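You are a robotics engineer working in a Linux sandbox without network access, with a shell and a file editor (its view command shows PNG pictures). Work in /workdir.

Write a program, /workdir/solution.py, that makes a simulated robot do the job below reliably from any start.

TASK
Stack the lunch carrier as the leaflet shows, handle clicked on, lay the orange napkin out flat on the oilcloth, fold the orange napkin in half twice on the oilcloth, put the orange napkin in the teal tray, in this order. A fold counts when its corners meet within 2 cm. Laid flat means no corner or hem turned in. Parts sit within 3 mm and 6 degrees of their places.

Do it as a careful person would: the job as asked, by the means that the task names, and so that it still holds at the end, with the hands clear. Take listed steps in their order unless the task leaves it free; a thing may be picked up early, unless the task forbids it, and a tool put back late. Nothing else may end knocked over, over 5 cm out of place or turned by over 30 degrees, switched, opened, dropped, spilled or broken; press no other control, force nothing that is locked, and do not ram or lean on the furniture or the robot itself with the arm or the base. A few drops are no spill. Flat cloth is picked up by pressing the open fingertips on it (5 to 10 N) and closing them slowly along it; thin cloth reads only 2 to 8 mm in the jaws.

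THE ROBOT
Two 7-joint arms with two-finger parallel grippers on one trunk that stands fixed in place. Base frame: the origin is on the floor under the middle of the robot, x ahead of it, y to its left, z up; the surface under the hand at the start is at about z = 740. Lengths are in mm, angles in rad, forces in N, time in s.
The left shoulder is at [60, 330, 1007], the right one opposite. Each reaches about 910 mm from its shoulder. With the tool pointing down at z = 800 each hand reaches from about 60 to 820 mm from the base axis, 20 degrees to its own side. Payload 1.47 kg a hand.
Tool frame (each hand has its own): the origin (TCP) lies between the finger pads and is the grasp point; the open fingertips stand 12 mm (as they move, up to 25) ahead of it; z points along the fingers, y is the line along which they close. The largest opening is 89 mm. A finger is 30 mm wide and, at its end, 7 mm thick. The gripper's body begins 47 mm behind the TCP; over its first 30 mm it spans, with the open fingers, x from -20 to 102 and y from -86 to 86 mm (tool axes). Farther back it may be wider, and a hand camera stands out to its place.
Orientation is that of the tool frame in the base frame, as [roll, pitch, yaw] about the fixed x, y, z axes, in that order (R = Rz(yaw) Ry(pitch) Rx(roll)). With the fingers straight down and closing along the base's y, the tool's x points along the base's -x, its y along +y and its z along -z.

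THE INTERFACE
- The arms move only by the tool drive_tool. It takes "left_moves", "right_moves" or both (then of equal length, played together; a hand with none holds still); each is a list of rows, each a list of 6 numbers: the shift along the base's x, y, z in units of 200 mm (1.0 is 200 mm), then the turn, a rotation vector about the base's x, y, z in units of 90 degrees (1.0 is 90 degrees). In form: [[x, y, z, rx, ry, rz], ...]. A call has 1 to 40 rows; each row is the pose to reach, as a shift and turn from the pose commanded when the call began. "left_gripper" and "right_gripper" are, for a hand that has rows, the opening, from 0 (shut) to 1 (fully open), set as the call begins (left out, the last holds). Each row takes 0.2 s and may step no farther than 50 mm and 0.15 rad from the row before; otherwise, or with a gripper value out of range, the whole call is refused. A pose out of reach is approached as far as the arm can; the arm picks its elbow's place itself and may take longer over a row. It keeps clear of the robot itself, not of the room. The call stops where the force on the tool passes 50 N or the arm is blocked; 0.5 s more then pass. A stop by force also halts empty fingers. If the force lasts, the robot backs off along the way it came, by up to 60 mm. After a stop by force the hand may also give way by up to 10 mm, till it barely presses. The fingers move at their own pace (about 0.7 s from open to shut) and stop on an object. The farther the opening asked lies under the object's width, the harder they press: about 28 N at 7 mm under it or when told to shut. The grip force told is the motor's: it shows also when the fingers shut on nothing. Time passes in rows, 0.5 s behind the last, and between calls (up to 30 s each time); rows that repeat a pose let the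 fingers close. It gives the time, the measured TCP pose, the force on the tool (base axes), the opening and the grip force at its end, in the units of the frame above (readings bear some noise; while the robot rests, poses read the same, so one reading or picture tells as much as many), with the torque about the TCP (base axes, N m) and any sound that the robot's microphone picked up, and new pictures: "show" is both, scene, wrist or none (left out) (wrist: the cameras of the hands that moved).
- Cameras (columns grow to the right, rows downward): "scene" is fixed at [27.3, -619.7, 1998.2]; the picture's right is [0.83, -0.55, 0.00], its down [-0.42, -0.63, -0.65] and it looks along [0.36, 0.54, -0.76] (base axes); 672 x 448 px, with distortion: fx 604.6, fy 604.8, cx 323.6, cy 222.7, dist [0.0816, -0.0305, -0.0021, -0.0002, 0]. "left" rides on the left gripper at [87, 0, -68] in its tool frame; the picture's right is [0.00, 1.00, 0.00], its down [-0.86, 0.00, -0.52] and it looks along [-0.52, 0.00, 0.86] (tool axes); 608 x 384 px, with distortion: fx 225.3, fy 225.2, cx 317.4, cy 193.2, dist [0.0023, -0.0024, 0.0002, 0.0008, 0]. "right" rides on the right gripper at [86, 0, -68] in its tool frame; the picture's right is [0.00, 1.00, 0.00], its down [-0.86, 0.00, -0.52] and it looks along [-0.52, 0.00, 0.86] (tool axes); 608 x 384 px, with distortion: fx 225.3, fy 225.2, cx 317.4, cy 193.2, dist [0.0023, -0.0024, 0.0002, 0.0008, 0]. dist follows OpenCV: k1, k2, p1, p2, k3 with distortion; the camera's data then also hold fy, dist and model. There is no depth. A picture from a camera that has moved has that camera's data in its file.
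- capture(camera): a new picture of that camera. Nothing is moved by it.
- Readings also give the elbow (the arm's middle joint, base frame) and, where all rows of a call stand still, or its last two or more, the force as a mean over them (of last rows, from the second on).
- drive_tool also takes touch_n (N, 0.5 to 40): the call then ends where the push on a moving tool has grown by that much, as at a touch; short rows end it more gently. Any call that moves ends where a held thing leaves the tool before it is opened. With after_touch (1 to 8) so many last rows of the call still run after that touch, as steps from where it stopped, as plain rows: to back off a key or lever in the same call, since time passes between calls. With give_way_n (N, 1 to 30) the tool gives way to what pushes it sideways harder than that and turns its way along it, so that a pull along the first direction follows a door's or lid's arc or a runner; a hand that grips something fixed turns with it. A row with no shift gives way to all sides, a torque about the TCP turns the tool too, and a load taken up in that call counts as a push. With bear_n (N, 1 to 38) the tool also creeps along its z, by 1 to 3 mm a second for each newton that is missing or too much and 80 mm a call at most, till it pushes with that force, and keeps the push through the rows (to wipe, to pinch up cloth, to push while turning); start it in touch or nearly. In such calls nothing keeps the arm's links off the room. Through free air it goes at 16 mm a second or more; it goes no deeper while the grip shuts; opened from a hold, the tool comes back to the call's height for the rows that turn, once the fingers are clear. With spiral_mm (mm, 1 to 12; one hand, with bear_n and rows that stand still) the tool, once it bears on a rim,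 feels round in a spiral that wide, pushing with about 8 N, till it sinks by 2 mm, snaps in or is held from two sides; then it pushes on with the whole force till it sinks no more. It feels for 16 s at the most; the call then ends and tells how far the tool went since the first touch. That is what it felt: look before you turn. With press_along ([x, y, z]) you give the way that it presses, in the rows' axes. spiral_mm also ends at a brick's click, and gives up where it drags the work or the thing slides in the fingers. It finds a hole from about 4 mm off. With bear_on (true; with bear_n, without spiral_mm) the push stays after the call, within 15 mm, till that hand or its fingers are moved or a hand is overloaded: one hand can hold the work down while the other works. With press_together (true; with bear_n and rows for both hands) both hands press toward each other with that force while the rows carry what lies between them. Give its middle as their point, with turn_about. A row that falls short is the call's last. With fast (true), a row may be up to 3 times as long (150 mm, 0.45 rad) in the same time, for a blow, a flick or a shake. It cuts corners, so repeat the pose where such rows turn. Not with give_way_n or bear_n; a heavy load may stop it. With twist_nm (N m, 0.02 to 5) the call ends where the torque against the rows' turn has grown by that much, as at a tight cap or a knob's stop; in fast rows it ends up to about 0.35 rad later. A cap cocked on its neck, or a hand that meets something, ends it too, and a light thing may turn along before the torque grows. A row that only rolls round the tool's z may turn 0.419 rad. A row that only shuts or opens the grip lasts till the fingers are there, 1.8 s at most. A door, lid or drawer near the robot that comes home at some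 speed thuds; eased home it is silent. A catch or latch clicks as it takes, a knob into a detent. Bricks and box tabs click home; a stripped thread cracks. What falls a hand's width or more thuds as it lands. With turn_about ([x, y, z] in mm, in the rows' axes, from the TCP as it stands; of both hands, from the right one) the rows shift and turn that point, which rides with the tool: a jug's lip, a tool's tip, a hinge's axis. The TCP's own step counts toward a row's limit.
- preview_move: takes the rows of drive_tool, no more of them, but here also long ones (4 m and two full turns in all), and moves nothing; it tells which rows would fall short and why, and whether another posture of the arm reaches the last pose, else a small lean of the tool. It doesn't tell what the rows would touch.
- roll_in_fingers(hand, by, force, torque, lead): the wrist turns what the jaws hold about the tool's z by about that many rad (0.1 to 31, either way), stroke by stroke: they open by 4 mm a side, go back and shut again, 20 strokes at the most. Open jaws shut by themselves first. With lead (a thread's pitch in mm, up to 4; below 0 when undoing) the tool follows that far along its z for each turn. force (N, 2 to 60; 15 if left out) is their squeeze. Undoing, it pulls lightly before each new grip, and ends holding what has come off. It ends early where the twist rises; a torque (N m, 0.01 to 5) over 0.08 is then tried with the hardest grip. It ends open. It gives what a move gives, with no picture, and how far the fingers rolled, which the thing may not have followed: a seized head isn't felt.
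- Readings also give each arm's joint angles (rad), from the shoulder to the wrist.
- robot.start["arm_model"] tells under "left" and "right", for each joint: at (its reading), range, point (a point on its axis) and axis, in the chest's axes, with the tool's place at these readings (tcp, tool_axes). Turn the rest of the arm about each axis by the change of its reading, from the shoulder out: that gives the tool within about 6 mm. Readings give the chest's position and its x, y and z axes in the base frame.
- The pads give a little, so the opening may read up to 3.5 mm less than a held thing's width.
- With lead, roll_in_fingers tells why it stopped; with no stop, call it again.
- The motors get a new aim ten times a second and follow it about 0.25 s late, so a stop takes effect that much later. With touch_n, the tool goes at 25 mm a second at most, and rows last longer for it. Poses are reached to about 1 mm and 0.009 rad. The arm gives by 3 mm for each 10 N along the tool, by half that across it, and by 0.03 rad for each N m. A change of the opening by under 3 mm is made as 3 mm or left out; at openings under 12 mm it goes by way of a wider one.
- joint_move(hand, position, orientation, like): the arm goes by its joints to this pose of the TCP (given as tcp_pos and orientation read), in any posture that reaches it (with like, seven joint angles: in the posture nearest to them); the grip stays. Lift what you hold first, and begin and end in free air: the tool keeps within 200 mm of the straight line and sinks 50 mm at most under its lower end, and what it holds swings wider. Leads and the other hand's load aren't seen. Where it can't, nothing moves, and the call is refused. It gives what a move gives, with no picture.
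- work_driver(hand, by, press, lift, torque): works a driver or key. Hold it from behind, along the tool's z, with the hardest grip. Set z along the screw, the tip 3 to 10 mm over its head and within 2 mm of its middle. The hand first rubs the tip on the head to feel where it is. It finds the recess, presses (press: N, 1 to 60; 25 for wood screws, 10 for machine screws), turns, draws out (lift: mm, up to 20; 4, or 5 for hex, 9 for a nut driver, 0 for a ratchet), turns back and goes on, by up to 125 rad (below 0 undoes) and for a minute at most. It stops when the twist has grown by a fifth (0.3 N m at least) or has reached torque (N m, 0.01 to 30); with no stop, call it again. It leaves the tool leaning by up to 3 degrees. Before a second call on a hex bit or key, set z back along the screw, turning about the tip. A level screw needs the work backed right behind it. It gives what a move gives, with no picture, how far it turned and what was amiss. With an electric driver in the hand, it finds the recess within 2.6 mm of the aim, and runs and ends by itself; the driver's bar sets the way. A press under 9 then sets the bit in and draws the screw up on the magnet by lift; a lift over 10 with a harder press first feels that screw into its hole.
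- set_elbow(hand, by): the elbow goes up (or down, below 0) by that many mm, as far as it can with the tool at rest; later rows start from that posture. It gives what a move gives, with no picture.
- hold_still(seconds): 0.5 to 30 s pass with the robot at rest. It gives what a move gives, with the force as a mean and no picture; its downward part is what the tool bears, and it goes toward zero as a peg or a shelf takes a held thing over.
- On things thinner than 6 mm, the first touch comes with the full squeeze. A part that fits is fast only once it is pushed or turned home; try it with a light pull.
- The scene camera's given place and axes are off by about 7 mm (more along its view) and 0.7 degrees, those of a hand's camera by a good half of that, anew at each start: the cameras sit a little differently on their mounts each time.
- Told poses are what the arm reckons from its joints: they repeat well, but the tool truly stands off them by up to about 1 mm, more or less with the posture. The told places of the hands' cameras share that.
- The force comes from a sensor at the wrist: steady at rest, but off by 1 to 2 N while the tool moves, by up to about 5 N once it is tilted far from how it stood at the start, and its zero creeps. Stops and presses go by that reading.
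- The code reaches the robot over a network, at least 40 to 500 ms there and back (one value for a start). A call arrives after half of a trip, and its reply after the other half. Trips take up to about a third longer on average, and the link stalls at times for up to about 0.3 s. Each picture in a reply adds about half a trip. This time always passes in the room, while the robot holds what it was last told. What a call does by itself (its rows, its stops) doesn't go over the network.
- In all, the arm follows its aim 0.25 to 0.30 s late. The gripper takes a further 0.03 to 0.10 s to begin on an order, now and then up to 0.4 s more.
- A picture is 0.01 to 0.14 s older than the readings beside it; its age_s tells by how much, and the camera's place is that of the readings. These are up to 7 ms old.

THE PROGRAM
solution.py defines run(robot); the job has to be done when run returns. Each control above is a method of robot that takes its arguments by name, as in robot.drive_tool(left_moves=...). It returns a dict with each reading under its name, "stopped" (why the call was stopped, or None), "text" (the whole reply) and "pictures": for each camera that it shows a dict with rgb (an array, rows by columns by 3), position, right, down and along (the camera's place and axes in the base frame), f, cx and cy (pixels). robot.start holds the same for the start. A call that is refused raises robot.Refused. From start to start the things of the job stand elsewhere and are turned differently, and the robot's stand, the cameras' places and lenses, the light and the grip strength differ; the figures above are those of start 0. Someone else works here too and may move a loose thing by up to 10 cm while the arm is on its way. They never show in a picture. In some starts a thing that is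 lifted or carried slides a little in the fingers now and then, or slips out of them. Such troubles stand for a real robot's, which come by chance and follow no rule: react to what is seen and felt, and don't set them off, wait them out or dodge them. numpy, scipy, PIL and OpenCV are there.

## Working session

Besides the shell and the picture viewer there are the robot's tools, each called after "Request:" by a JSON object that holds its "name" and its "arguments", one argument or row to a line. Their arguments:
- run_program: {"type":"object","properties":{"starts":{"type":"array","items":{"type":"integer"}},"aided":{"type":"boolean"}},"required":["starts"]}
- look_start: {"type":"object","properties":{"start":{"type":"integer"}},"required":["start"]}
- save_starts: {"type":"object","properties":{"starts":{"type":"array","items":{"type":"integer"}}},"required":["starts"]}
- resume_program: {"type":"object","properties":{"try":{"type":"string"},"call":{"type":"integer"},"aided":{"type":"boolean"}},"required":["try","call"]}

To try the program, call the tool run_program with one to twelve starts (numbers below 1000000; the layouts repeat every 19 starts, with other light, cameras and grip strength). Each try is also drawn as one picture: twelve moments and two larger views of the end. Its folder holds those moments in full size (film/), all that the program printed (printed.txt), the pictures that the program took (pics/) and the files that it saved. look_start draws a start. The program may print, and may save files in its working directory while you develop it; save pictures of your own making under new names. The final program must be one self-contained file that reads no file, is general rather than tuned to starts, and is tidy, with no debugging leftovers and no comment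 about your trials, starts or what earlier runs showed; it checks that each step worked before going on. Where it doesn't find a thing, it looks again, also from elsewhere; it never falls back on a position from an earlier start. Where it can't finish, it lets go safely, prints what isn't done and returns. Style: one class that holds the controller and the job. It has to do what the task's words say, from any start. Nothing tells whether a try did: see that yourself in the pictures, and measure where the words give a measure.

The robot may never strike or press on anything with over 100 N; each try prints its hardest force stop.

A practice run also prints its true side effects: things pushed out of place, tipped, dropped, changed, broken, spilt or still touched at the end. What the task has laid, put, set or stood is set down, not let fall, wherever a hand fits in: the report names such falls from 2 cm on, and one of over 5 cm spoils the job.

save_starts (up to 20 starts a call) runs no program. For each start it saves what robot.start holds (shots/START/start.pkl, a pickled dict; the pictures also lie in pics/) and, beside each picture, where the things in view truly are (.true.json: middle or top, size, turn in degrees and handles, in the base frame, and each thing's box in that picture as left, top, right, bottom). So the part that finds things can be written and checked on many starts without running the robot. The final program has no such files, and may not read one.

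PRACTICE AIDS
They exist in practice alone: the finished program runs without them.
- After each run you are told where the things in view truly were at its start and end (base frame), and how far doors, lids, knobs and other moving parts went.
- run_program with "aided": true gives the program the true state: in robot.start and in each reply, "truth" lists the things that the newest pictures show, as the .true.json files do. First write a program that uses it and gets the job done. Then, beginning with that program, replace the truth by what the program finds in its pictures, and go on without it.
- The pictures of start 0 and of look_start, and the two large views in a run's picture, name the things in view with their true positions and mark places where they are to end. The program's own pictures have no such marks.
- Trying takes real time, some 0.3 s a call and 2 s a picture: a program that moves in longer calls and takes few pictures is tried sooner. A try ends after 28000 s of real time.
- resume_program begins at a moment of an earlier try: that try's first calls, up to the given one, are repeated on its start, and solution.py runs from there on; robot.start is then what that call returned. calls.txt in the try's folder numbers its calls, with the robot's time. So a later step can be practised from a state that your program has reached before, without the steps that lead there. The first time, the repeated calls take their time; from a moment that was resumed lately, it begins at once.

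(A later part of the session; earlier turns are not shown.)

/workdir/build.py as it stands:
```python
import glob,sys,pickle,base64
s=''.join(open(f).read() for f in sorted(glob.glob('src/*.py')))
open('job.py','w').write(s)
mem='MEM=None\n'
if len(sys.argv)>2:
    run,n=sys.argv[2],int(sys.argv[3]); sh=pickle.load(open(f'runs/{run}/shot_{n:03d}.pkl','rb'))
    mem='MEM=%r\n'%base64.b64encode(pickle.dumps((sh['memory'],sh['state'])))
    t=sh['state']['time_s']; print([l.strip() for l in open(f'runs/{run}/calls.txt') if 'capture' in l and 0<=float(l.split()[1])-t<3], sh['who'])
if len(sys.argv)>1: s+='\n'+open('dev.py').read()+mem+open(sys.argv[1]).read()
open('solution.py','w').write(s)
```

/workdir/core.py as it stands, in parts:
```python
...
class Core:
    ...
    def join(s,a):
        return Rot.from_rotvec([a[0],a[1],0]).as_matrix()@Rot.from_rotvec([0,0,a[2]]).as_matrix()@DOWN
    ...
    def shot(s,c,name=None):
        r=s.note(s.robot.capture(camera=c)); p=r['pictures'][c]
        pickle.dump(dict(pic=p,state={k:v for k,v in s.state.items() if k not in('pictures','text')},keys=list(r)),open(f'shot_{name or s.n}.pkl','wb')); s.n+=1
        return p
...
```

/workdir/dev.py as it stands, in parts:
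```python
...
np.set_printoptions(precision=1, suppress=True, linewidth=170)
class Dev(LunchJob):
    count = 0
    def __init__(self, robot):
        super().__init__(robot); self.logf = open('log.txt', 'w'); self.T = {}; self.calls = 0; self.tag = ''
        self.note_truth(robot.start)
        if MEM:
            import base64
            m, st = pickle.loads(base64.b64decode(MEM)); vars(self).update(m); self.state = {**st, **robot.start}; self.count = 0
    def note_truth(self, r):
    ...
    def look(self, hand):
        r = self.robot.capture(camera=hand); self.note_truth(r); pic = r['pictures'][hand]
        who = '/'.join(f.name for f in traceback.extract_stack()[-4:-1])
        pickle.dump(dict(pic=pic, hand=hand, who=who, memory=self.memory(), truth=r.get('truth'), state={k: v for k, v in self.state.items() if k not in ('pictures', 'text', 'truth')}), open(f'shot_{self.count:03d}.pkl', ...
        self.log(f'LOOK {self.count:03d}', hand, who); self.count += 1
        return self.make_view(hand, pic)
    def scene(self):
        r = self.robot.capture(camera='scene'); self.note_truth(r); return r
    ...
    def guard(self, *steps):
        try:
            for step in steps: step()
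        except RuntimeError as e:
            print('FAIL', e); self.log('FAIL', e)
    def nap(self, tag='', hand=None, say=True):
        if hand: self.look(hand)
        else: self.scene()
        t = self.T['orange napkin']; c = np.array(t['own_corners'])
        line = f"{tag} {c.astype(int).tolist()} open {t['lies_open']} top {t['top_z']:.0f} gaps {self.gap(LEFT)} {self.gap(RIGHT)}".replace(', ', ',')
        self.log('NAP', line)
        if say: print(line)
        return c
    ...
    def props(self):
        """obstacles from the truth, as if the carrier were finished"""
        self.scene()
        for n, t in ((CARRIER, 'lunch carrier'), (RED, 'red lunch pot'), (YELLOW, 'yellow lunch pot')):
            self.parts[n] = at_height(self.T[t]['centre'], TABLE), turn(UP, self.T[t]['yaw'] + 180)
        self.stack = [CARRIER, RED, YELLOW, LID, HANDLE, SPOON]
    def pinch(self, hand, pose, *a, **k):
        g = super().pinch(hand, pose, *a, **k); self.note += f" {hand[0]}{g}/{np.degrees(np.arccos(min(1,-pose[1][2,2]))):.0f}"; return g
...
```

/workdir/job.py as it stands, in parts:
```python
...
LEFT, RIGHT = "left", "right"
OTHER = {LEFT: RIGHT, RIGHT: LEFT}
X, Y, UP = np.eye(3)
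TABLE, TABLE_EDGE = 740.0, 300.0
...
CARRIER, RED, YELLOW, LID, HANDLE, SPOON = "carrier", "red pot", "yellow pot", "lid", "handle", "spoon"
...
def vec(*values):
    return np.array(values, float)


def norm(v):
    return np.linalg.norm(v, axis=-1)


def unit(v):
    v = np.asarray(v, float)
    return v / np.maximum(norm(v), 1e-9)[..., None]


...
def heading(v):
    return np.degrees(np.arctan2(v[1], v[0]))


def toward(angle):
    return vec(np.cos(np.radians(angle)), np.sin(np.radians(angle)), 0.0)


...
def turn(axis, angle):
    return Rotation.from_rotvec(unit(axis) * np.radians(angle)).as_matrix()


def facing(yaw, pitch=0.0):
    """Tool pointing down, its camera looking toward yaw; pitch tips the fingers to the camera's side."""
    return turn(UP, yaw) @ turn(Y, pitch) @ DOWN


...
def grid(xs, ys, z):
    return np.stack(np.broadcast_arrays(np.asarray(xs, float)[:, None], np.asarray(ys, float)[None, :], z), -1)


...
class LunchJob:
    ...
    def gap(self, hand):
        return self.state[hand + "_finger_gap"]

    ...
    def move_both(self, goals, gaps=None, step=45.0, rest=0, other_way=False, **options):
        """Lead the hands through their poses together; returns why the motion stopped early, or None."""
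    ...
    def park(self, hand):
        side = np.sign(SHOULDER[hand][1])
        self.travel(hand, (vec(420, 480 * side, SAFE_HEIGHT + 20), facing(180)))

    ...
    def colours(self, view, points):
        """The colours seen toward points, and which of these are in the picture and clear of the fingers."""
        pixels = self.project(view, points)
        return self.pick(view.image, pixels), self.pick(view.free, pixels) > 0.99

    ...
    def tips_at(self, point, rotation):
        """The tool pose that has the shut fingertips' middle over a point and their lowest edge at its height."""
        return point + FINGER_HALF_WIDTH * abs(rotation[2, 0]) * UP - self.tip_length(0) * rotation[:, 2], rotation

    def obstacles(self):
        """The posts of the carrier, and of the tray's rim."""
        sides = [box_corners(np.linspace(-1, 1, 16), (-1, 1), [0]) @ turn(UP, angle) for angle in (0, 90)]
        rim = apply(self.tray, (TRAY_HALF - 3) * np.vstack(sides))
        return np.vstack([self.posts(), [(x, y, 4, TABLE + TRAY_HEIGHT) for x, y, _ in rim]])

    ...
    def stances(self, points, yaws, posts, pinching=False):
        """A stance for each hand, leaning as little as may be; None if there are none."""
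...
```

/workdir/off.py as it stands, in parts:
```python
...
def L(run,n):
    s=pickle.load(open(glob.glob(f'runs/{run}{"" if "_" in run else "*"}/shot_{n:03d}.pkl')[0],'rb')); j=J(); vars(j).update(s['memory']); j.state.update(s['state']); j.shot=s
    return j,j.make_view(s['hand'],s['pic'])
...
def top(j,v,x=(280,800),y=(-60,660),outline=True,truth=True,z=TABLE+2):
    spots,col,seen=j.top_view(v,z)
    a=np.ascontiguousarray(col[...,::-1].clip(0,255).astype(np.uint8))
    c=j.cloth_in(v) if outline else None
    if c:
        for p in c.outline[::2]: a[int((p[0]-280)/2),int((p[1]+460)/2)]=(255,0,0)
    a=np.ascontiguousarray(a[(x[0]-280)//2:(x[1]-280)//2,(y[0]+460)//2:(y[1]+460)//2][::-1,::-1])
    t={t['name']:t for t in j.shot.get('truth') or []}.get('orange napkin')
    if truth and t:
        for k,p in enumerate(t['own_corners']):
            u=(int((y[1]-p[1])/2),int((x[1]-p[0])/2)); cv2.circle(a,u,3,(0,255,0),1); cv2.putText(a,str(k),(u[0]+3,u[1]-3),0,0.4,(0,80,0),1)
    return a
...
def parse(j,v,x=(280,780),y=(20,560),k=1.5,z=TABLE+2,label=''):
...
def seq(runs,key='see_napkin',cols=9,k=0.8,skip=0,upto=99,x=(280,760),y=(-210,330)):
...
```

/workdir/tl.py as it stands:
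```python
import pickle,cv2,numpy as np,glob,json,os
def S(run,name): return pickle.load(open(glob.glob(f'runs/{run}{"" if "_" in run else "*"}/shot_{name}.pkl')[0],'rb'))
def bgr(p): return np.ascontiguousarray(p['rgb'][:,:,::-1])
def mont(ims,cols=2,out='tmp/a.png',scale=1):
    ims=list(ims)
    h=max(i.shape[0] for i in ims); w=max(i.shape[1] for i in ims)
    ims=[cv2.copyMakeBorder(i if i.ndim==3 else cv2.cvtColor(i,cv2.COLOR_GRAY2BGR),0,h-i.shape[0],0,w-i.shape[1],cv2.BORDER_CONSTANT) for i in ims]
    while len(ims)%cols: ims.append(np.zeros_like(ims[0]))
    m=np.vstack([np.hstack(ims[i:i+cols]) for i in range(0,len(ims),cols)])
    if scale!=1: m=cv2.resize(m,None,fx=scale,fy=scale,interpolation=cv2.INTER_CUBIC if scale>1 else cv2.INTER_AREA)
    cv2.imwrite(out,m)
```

View /workdir/tmp/a.png

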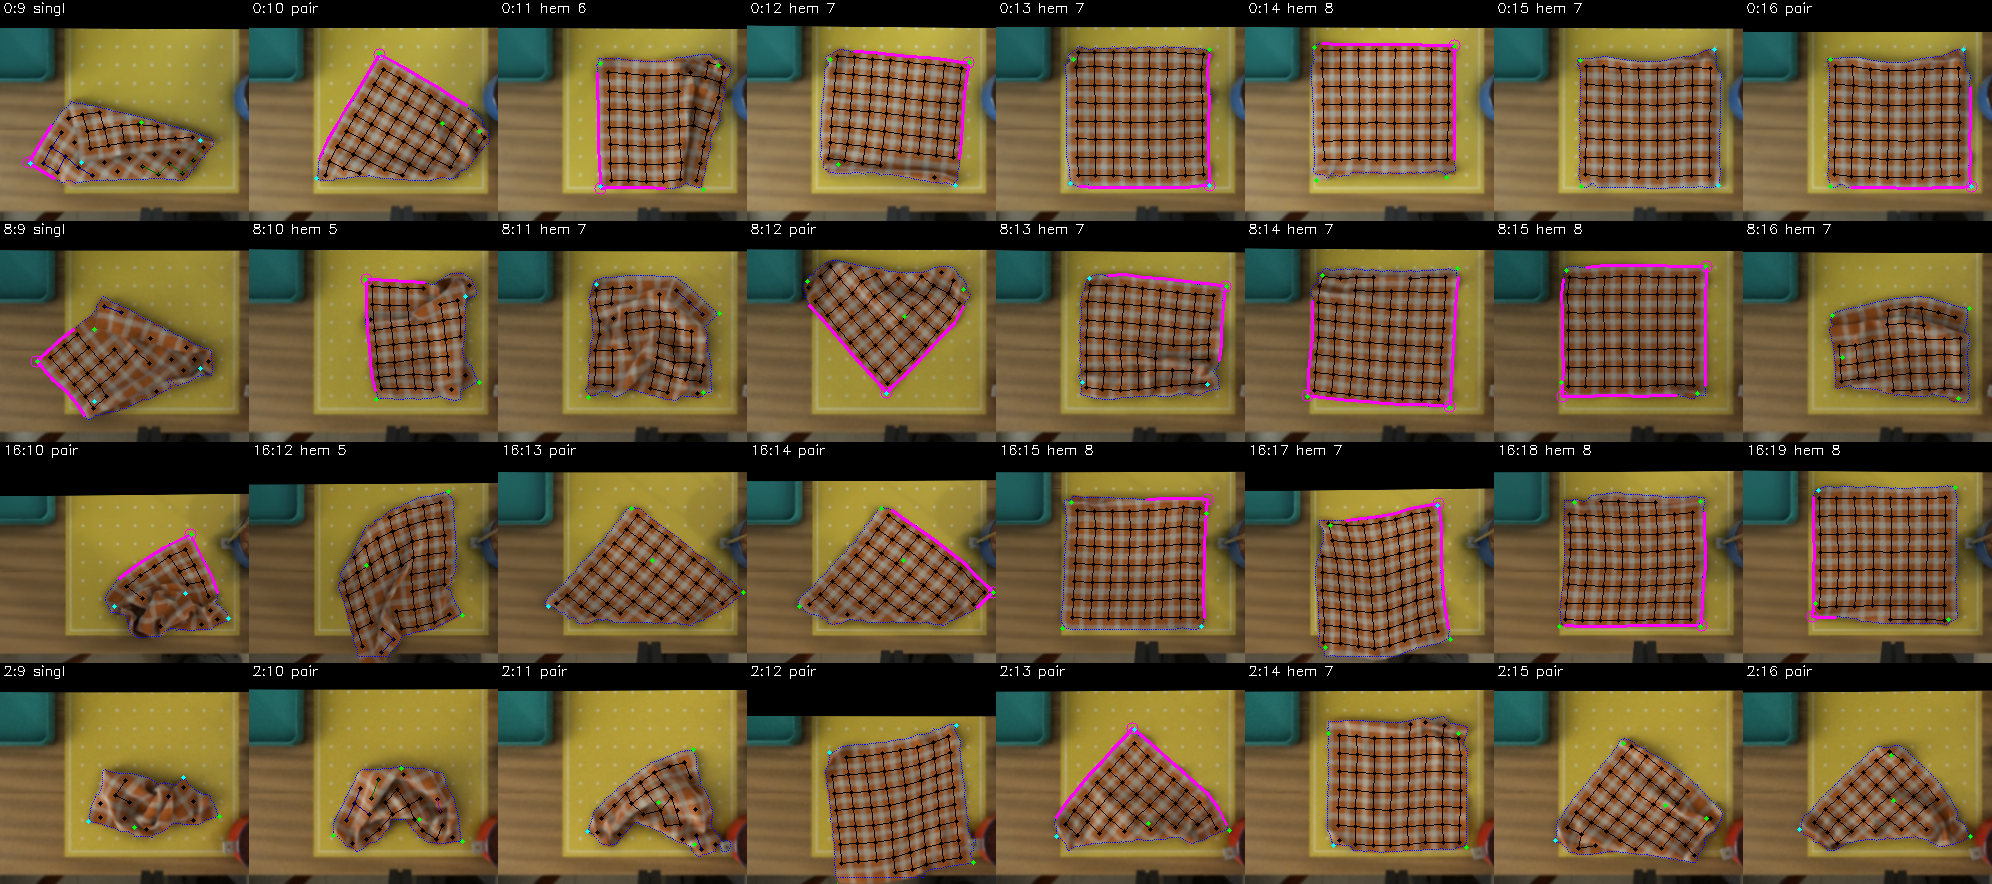

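```bash
cd /workdir; cat >> off.py <<'E'
def zoom(items,cols=4,k=2.6,x=(-215,185),y=(-160,220),over=False):
    ims=[]
    for r,n in items:
        j,v=L(r,n); O=j.oilcloth[0]; xx=(O[0]+x[0],O[0]+x[1]); yy=(O[1]+y[0],O[1]+y[1])
        if over: ims.append(parse(j,v,x=xx,y=yy,k=k,label=f'{r}:{n}')); continue
        v.image=j.shot['pic']['rgb'].astype(np.float32)
        sp=grid(np.arange(xx[1],xx[0],-2/k),np.arange(yy[1],yy[0],-2/k),TABLE+2); col,_=j.colours(v,sp); a=np.ascontiguousarray((1.25*col[...,::-1]).clip(0,255).astype(np.uint8))
        t={t['name']:t for t in j.shot.get('truth') or []}.get('orange napkin')
        for p in t['own_corners'] if t else []: cv2.circle(a,(int((yy[1]-p[1])*k/2),int((xx[1]-p[0])*k/2)),2,(0,255,0) if p[2]<742 else (255,255,0),-1)
        cv2.putText(a,f'{r}:{n} {getattr(j,"kind","")} {getattr(j,"note","")}',(3,12),0,0.45,(255,255,255),1); ims.append(a)
    mont(ims,cols)
E
python - <<'E'
from off import *
zoom([('025_start0',n) for n in (12,13,14,15)]+[('025_start8',n) for n in (13,14,15,16)]+[('025_start16',n) for n in (15,17,18,19)],k=2.5)
E
grep -h "lay l\|lay r" runs/025_start8/log.txt | awk '{print $1,$3,$4,$5,$6,$7,$8}' | sed -n 25,48p | tr '\n' ';'
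```

```text
[299] r 6 [465.7 119.9 780. ];[300] l 3 [445.2 337.1 769.9] F;[300] r 3 [445.4 119.5 770.4] F;[349] l 27 [ 249.2 348.8 1095.;[349] r 27 [ 249.6 119.8 1099.2];[351] l 7 [652.6 348.4 780.3] F;[351] r 7 [649. 117.3 781. ];[352] l 3 [672.7 348.8 770.6] F;[352] r 3 [668.8 117.5 771.2] F;[405] l 25 [ 770.3 374.9 1060.;[405] r 25 [ 765. 107.8 1062.4];[407] l 6 [465. 376.6 780.3] F;[407] r 6 [464.7 117.4 780.2] F;[408] l 3 [445.1 376.8 770.5] F;[408] r 3 [444.8 117.7 770.6] F;[459] l 25 [ 767.6 336.7 1095.6];[459] r 25 [ 762.6 110. 1096.5];[462] l 6 [464.1 337.3 778.6] F;[462] r 6 [465. 119.7 779.8] F;[463] l 3 [443.9 337.2 767.8] F;[463] r 3 [445.5 119.8 770.3] F;[513] l 28 [ 749.3 391.4 1078.4];[513] r 28 [ 742.9 94.2 1078.;[516] l 6 [464.6 390.6 780.4] F;
```

View /workdir/tmp/a.png

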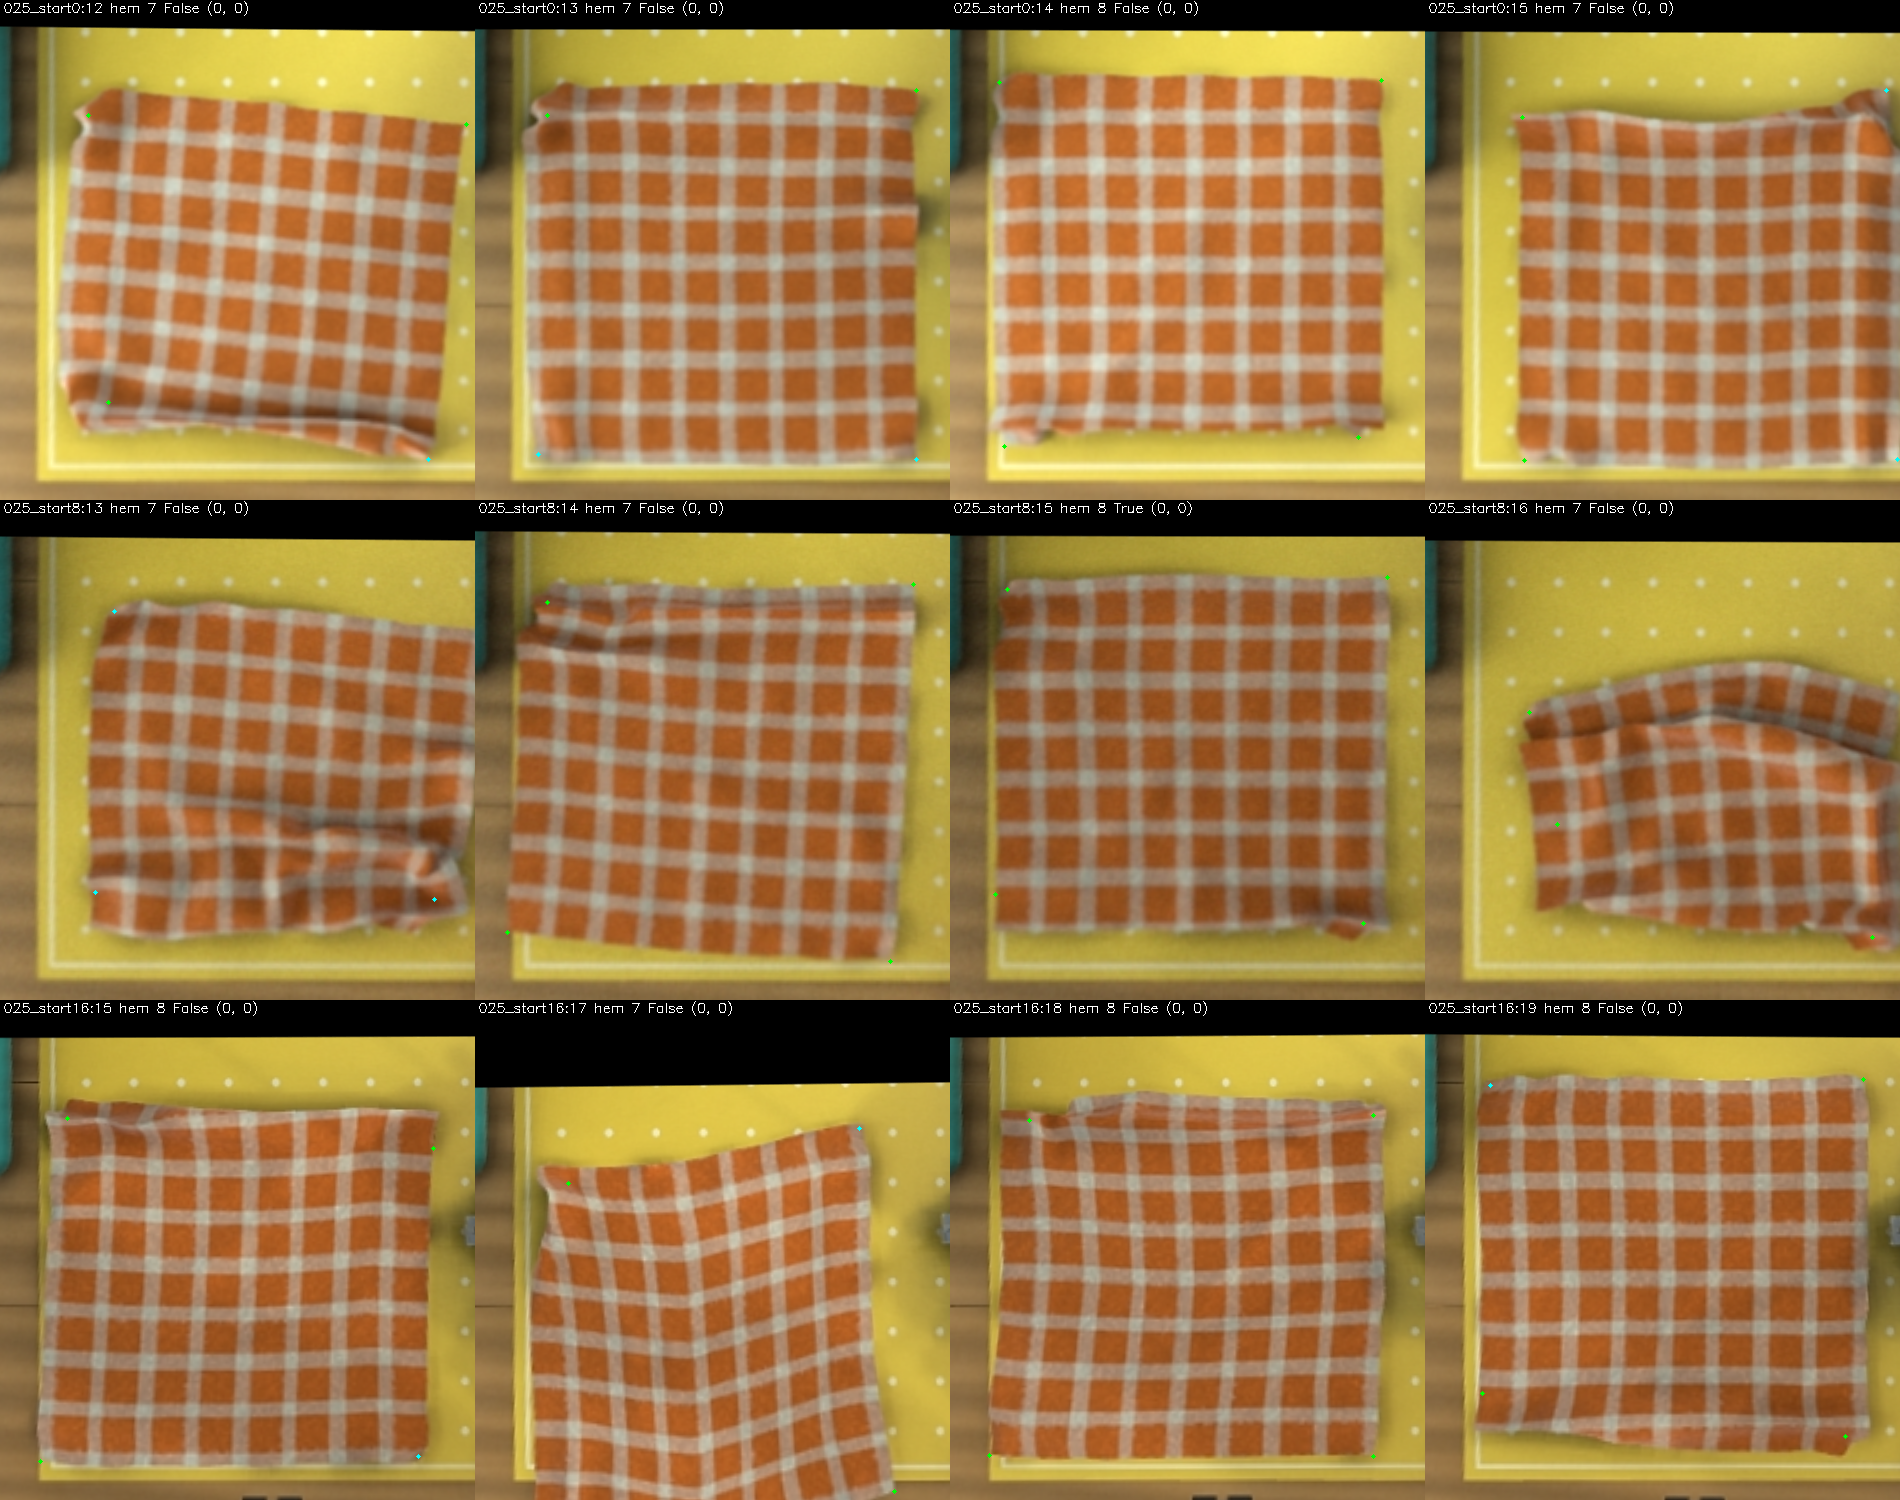

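```bash
cd /workdir; cat > exp.py <<'E'
def run(robot):
    j=Dev(robot); O=j.oilcloth[0]; j.tray=O+(150,320,0),np.eye(3); j.props(); j.stack=[CARRIER]; posts=j.obstacles()
    def main():
        c=j.nap('')*(1,1,0)+TABLE*UP
        u=unit(c[1]-c[0]); d=np.cross(UP,u); a=heading(u)
        pr=c[0]+25*u+26*d; pl=c[1]-25*u+26*d; span=norm(pl-pr)-2
        j.park(LEFT)
        for h,p in ((RIGHT,pr),(LEFT,pl)):
            j.pinch(h,j.tips_at(p,turn(toward(a+90),0)@turn(u,-30*(h==RIGHT))@facing(a+180)))
        print(j.note)
        def bar(pts,extra=0,**k):
            st=[j.stances({h:O+vec(x,27+s*(span+extra)/2,z) for h,s in ((LEFT,1),(RIGHT,-1))},{LEFT:270,RIGHT:270},posts) for x,z in pts]
            r=j.move_both({h:[s[h] for s in st] for h in OTHER},**k)
            if r: print(r)
        E=85
        V={'fast':([(-219,277),(-130,214),(-34,120),(37,44),(65,36)],dict(step=145,fast=True),-290),
           'slow30':([(-200,240),(-100,180),(0,100),(65,36)],dict(step=25),-290),
           'slowdrag':([(-260,268),(-170,250),(-100,200),(0,100),(65,36)],dict(step=25),-290),
           'mid':([(-200,260),(-100,190),(0,100),(65,36)],dict(step=48),-290),
           'short':([(-150,270),(-60,180),(30,70),(65,36)],dict(step=145,fast=True),-220),
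           'swing':([(-190,300),(-70,230),(30,110),(65,36)],dict(step=145,fast=True),-290)}
        for rep,extra in enumerate((0,-12,0,8)):
            for name,(pts,k,x0) in V.items():
                bar([(-20,150),(x0+60,300),(x0,300)],extra,rest=8); h=j.nap('',say=False)[[2,3]]
                bar(pts,extra,rest=1,**k); bar([(E,30)],extra,step=12,rest=1); c=j.nap('',say=False)[[2,3]]
                f=lambda c,x:' '.join('%d,%d,%d'%(p[0]-O[0]-x,(p[1]-O[1]-27)*s-152,p[2]-740) for p,s in zip(c,(1,-1)))
                print(extra,name,'hang',f(h,x0),'| laid',f(c,E-265),j.gap(LEFT),j.gap(RIGHT)); j.look(LEFT); j.look(RIGHT)
    j.guard(main)
E
python build.py exp.py 021_start13 0; sed -i 's/^class Dev(LunchJob):/class Dev(LunchJob):/' dev.py
```

```text
['114 251.3 s capture', '115 252.0 s capture'] main/survey/look_at
```

Request:
{"name": "resume_program", "arguments": {
  "try": "021_start13",
  "call": 114,
  "aided": true
}}

```text
start 13: the program ran to its end; ended at 602 s after 187 calls; force stops 0; side effects: lunch napkin is still touched; picture: runs/026_start13/film.png
truly, at the start (base frame, mm): lunch carrier middle [549.0, 4.0, 835.0], turned -94.0 degrees; red lunch pot middle [385.0, -23.0, 767.0], turned -93.0 degrees; yellow lunch pot middle [701.0, -44.0, 767.0], turned -90.0 degrees; carrier lid middle [470.0, -182.0, 754.0], turned -90.0 degrees; lunch spoon middle [637.0, -213.0, 746.0], turned 90.0 degrees; carrier handle middle [658.0, -164.0, 749.0], turned -175.0 degrees; orange napkin middle [442.0, 609.0, 764.0], its own corners [[485.0, 614.0, 740.0], [445.0, 507.0, 741.0], [464.0, 603.0, 799.0], [395.0, 708.0, 743.0]], 19% lying open; oilcloth top [540.0, 270.0, 740.0], turned -90.0 degrees; lunch tray top [690.0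, 590.0, 744.0], turned -90.0 degrees; teal tray middle [690.0, 590.0, 755.0], turned -90.0 degrees
truly, at the end (base frame, mm): lunch carrier middle [549.0, 4.0, 835.0], turned -94.0 degrees; red lunch pot middle [385.0, -23.0, 767.0], turned -93.0 degrees; yellow lunch pot middle [701.0, -44.0, 767.0], turned -90.0 degrees; carrier lid middle [470.0, -182.0, 754.0], turned -90.0 degrees; lunch spoon middle [637.0, -213.0, 746.0], turned 90.0 degrees; carrier handle middle [658.0, -164.0, 749.0], turned -175.0 degrees; orange napkin middle [471.0, 425.0, 750.0], its own corners [[449.0, 425.0, 742.0], [630.0, 457.0, 763.0], [467.0, 395.0, 741.0], [288.0, 437.0, 713.0]], 55% lying open; oilcloth top [540.0, 270.0, 740.0], turned -90.0 degrees; teal tray middle [690.0, 590.0, 755.0], turned -90.0 degrees; leaflet middle [877.0, -130.0, 873.0], turned -92.0 degrees; leaflet middle [1021.0, 300.0, 873.0], turned 90.0 degrees
 [[684,124,741],[671,429,742],[380,435,741],[394,135,741]] open 0.95 top 756 gaps 0.0 49.5
 r0.0/30 l2.0/0
0 fast hang -92,36,80 -9,-273,-74 | laid 38,-26,8 -65,-249,-37 2.0 0.0
0 slow30 hang -58,12,76 10,-273,-68 | laid 29,-7,2 -64,-266,-38 2.0 0.0
0 slowdrag hang -81,-13,85 36,-277,-67 | laid 29,-3,1 -64,-274,-37 2.0 0.0
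0 mid hang -68,-9,82 19,-286,-68 | laid 28,4,1 -63,-280,-37 2.0 0.0
0 short hang -61,20,72 -19,-289,-69 | laid 30,9,1 -61,-281,-37 2.0 0.0
0 swing hang -64,-27,85 41,-289,-64 | laid 34,7,1 -67,-282,-32 2.0 0.0
-12 fast hang -68,-11,83 10,-277,-65 | laid 32,-5,2 -67,-259,-31 2.0 0.0
-12 slow30 hang -65,-18,84 10,-274,-64 | laid 37,-12,2 -68,-264,-30 2.0 0.0
-12 slowdrag hang -63,-17,84 9,-276,-63 | laid 36,-13,1 -67,-263,-30 2.0 0.0
-12 mid hang -60,-21,83 11,-277,-63 | laid 31,-3,1 -68,-268,-31 2.0 0.0
-12 short hang -45,-5,57 -43,-286,-59 | laid 42,84,5 -72,-268,-19 2.0 0.0
-12 swing hang -48,20,62 -27,-289,-62 | laid 107,110,1 -79,-313,11 2.0 0.0
0 fast hang -43,25,62 -57,-306,-61 | laid 50,105,1 -69,-323,-9 2.0 0.0
0 slow30 hang -44,23,63 -46,-302,-61 | laid 42,90,1 -65,-326,-19 2.0 0.0
0 slowdrag hang -37,40,63 -49,-303,-60 | laid 52,81,2 -63,-317,-23 2.0 0.0
0 mid hang -18,58,64 -55,-304,-59 | laid 96,56,5 -65,-314,-23 2.0 0.0
0 short hang -4,60,60 -57,-306,-58 | laid 81,77,6 -65,-320,-24 2.3 0.0
0 swing hang 5,65,67 -59,-305,-57 | laid 110,59,2 -65,-308,-26 2.3 0.0
8 fast hang 18,68,66 -56,-312,-57 | laid 85,68,2 -66,-317,-25 2.3 0.0
8 slow30 hang 15,62,66 -61,-312,-56 | laid 107,53,29 -67,-310,-26 2.3 0.0
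8 slowdrag hang 17,67,68 -60,-308,-56 | laid 105,58,10 -68,-314,-26 2.3 0.0
8 mid hang 94,2,81 -45,-315,-57 | laid 128,-18,1 -73,-316,-26 2.3 0.0
8 short hang 84,-32,79 -43,-304,-60 | laid 76,-54,1 -72,-304,-28 2.3 0.0
8 swing hang 71,-37,80 -37,-293,-58 | laid 106,-53,1 -71,-292,-27 2.3 0.0
```

```bash
cd /workdir; python - <<'E'
s=open('exp.py').read()
s=s.replace("j.pinch(h,j.tips_at(p,turn(toward(a+90),0)@turn(u,-30*(h==RIGHT))@facing(a+180)))","assert j.pinch(h,j.tips_at(p,turn(d,-25*(h==RIGHT))@facing(a+180)))>1.5")
open('exp.py','w').write(s)
E
python -c "
from job import *
u=Y; d=np.cross(UP,u); print(turn(d,-25)@UP)"; python build.py exp.py 021_start13 0
```

```text
[ 0.         -0.42261826  0.90630779]
['114 251.3 s capture', '115 252.0 s capture'] main/survey/look_at
```

```bash
cd /workdir; sed -i 's/; j.look(LEFT); j.look(RIGHT)$/; j.look(LEFT)/; s/enumerate((0,-12,0,8))/enumerate((0,-12,8))/' exp.py; python build.py exp.py 021_start13 0
```

```text
['114 251.3 s capture', '115 252.0 s capture'] main/survey/look_at
```

Request:
{"name": "resume_program", "arguments": {
  "try": "021_start13",
  "call": 114,
  "aided": true
}}

```text
start 13: the program ran to its end; ended at 514 s after 127 calls; force stops 0; side effects: lunch napkin is still touched; picture: runs/027_start13/film.png
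truly, at the start (base frame, mm): lunch carrier middle [549.0, 4.0, 835.0], turned -94.0 degrees; red lunch pot middle [385.0, -23.0, 767.0], turned -93.0 degrees; yellow lunch pot middle [701.0, -44.0, 767.0], turned -90.0 degrees; carrier lid middle [470.0, -182.0, 754.0], turned -90.0 degrees; lunch spoon middle [637.0, -213.0, 746.0], turned 90.0 degrees; carrier handle middle [658.0, -164.0, 749.0], turned -175.0 degrees; orange napkin middle [442.0, 609.0, 764.0], its own corners [[485.0, 614.0, 740.0], [445.0, 507.0, 741.0], [464.0, 603.0, 799.0], [395.0, 708.0, 743.0]], 19% lying open; oilcloth top [540.0, 270.0, 740.0], turned -90.0 degrees; lunch tray top [690.0, 590.0, 744.0], turned -90.0 degrees; teal tray middle [690.0, 590.0, 755.0], turned -90.0 degrees
truly, at the end (base frame, mm): lunch carrier middle [549.0, 4.0, 835.0], turned -94.0 degrees; red lunch pot middle [385.0, -23.0, 767.0], turned -93.0 degrees; yellow lunch pot middle [701.0, -44.0, 767.0], turned -90.0 degrees; carrier lid middle [470.0, -182.0, 754.0], turned -90.0 degrees; lunch spoon middle [637.0, -213.0, 746.0], turned 90.0 degrees; carrier handle middle [658.0, -164.0, 749.0], turned -175.0 degrees; orange napkin middle [554.0, 313.0, 750.0], its own corners [[624.0, 135.0, 773.0], [639.0, 450.0, 751.0], [419.0, 474.0, 744.0], [433.0, 175.0, 741.0]], 69% lying open; oilcloth top [540.0, 270.0, 740.0], turned -90.0 degrees; teal tray middle [690.0, 590.0, 755.0], turned -90.0 degrees; leaflet middle [877.0, -130.0, 873.0], turned -92.0 degrees; leaflet middle [1021.0, 300.0, 873.0], turned 90.0 degrees
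 [[684,124,741],[671,429,742],[380,435,741],[394,135,741]] open 0.95 top 756 gaps 0.0 49.5
 r5.6/25 l2.0/0
0 fast hang -7,11,45 9,-16,42 | laid 23,22,1 3,-16,1 2.0 2.0
0 slow30 hang -7,19,54 -7,-21,40 | laid 23,22,1 3,-16,1 2.0 2.0
0 slowdrag hang -1,20,54 -5,-22,40 | laid 24,23,1 3,-16,1 2.0 2.0
0 mid hang 0,19,54 -7,-21,40 | laid 25,24,1 5,-18,1 2.0 2.0
0 short hang -9,16,52 0,-17,43 | laid 28,25,1 20,-29,1 2.0 2.0
0 swing hang 0,20,54 -4,-23,48 | laid 32,28,1 22,-32,1 2.0 2.0
-12 fast hang 7,22,53 10,-25,47 | laid 33,28,1 8,-20,1 2.0 2.0
-12 slow30 hang 0,24,55 12,-22,44 | laid 34,27,1 25,-30,1 2.0 2.0
-12 slowdrag hang 0,25,55 12,-26,47 | laid 34,26,4 26,-29,1 2.0 2.0
-12 mid hang -3,26,57 11,-26,47 | laid 32,25,5 28,-28,1 2.0 2.0
-12 short hang -14,20,57 11,-25,48 | laid 32,27,4 28,-29,1 2.0 2.0
-12 swing hang 0,29,59 7,-29,48 | laid 35,26,5 29,-31,1 2.0 2.0
8 fast hang -3,27,58 4,-30,50 | laid 35,27,5 17,-21,1 2.0 2.0
8 slow30 hang 5,26,56 2,-29,46 | laid 34,28,4 33,-33,1 2.0 2.0
8 slowdrag hang 5,28,56 1,-34,52 | laid 34,29,4 33,-34,1 2.0 2.0
8 mid hang 6,28,56 1,-35,52 | laid 34,28,4 33,-33,1 2.0 2.0
8 short hang 2,26,57 -1,-37,52 | laid 36,32,4 33,-37,1 2.0 2.0
8 swing hang 4,32,62 0,-39,53 | laid 58,25,4 72,-30,1 2.0 2.0
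```

```bash
cd /workdir; python - <<'E'
from off import *
ims=[]
for n in (0,3,5,11,17):
    j,v=L('027_start13',n); ims.append(bgr(j.shot['pic'])[0:330,0:400])
fs=sorted(glob.glob('runs/027_start13/pics/*scene.png'))
ims2=[cv2.resize(cv2.imread(fs[n])[110:275,130:330],None,fx=2,fy=2,interpolation=cv2.INTER_CUBIC) for n in (2,8,12,24,36)]
mont(ims+ims2,5)
E
```

```text
(no output)
```

View /workdir/tmp/a.png

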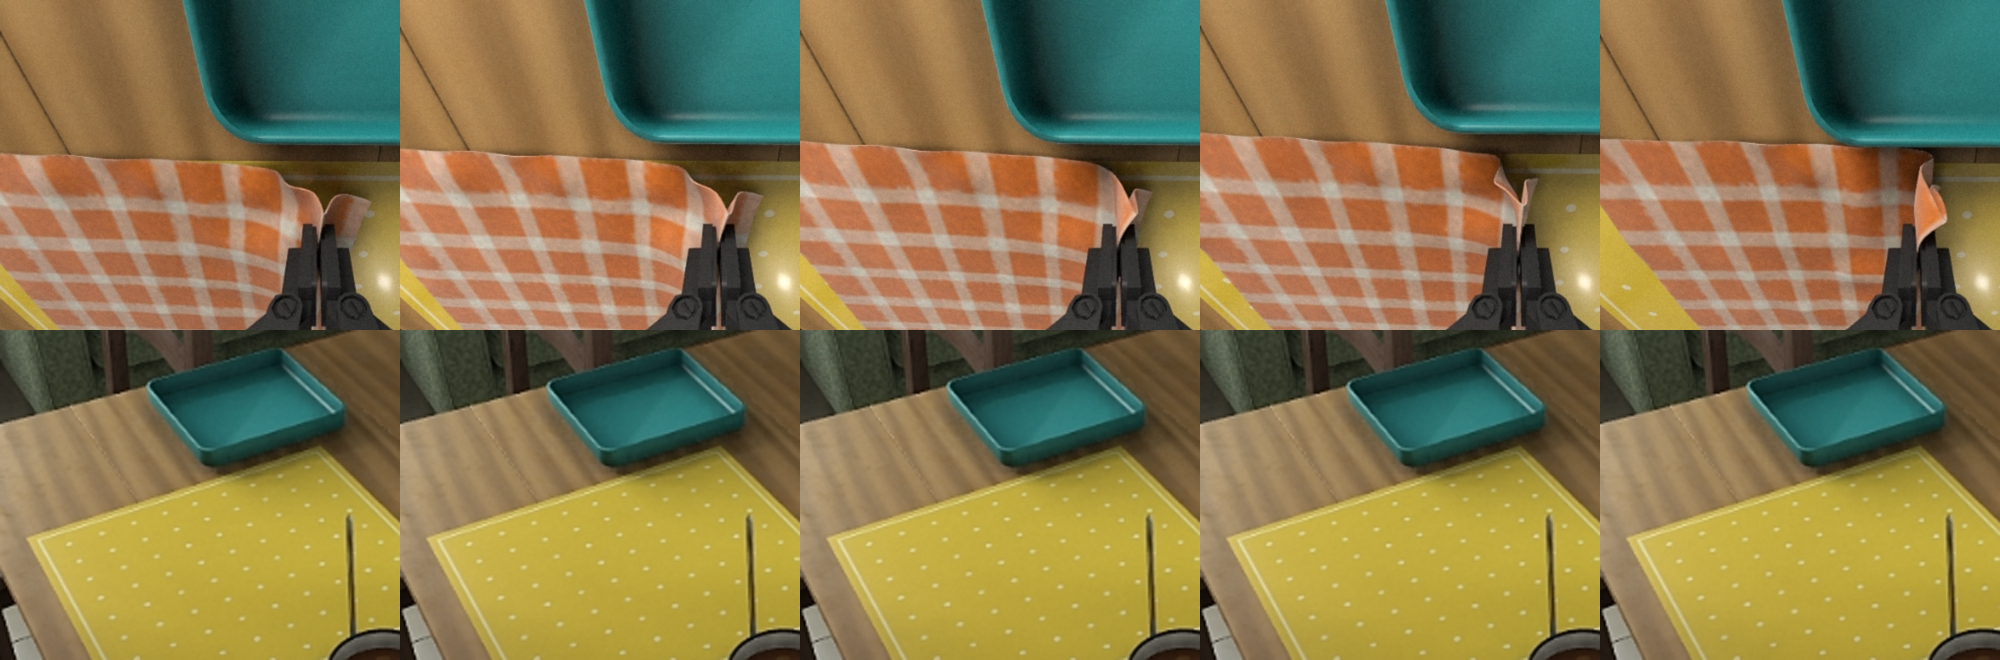

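```bash
cd /workdir; python - <<'E'
from off import *
seq([f'025_start{k}' for k in (1,5,18,11)],skip=0,cols=9,k=0.82,x=(270,700),y=(-170,370))
E
```

```text
(no output)
```

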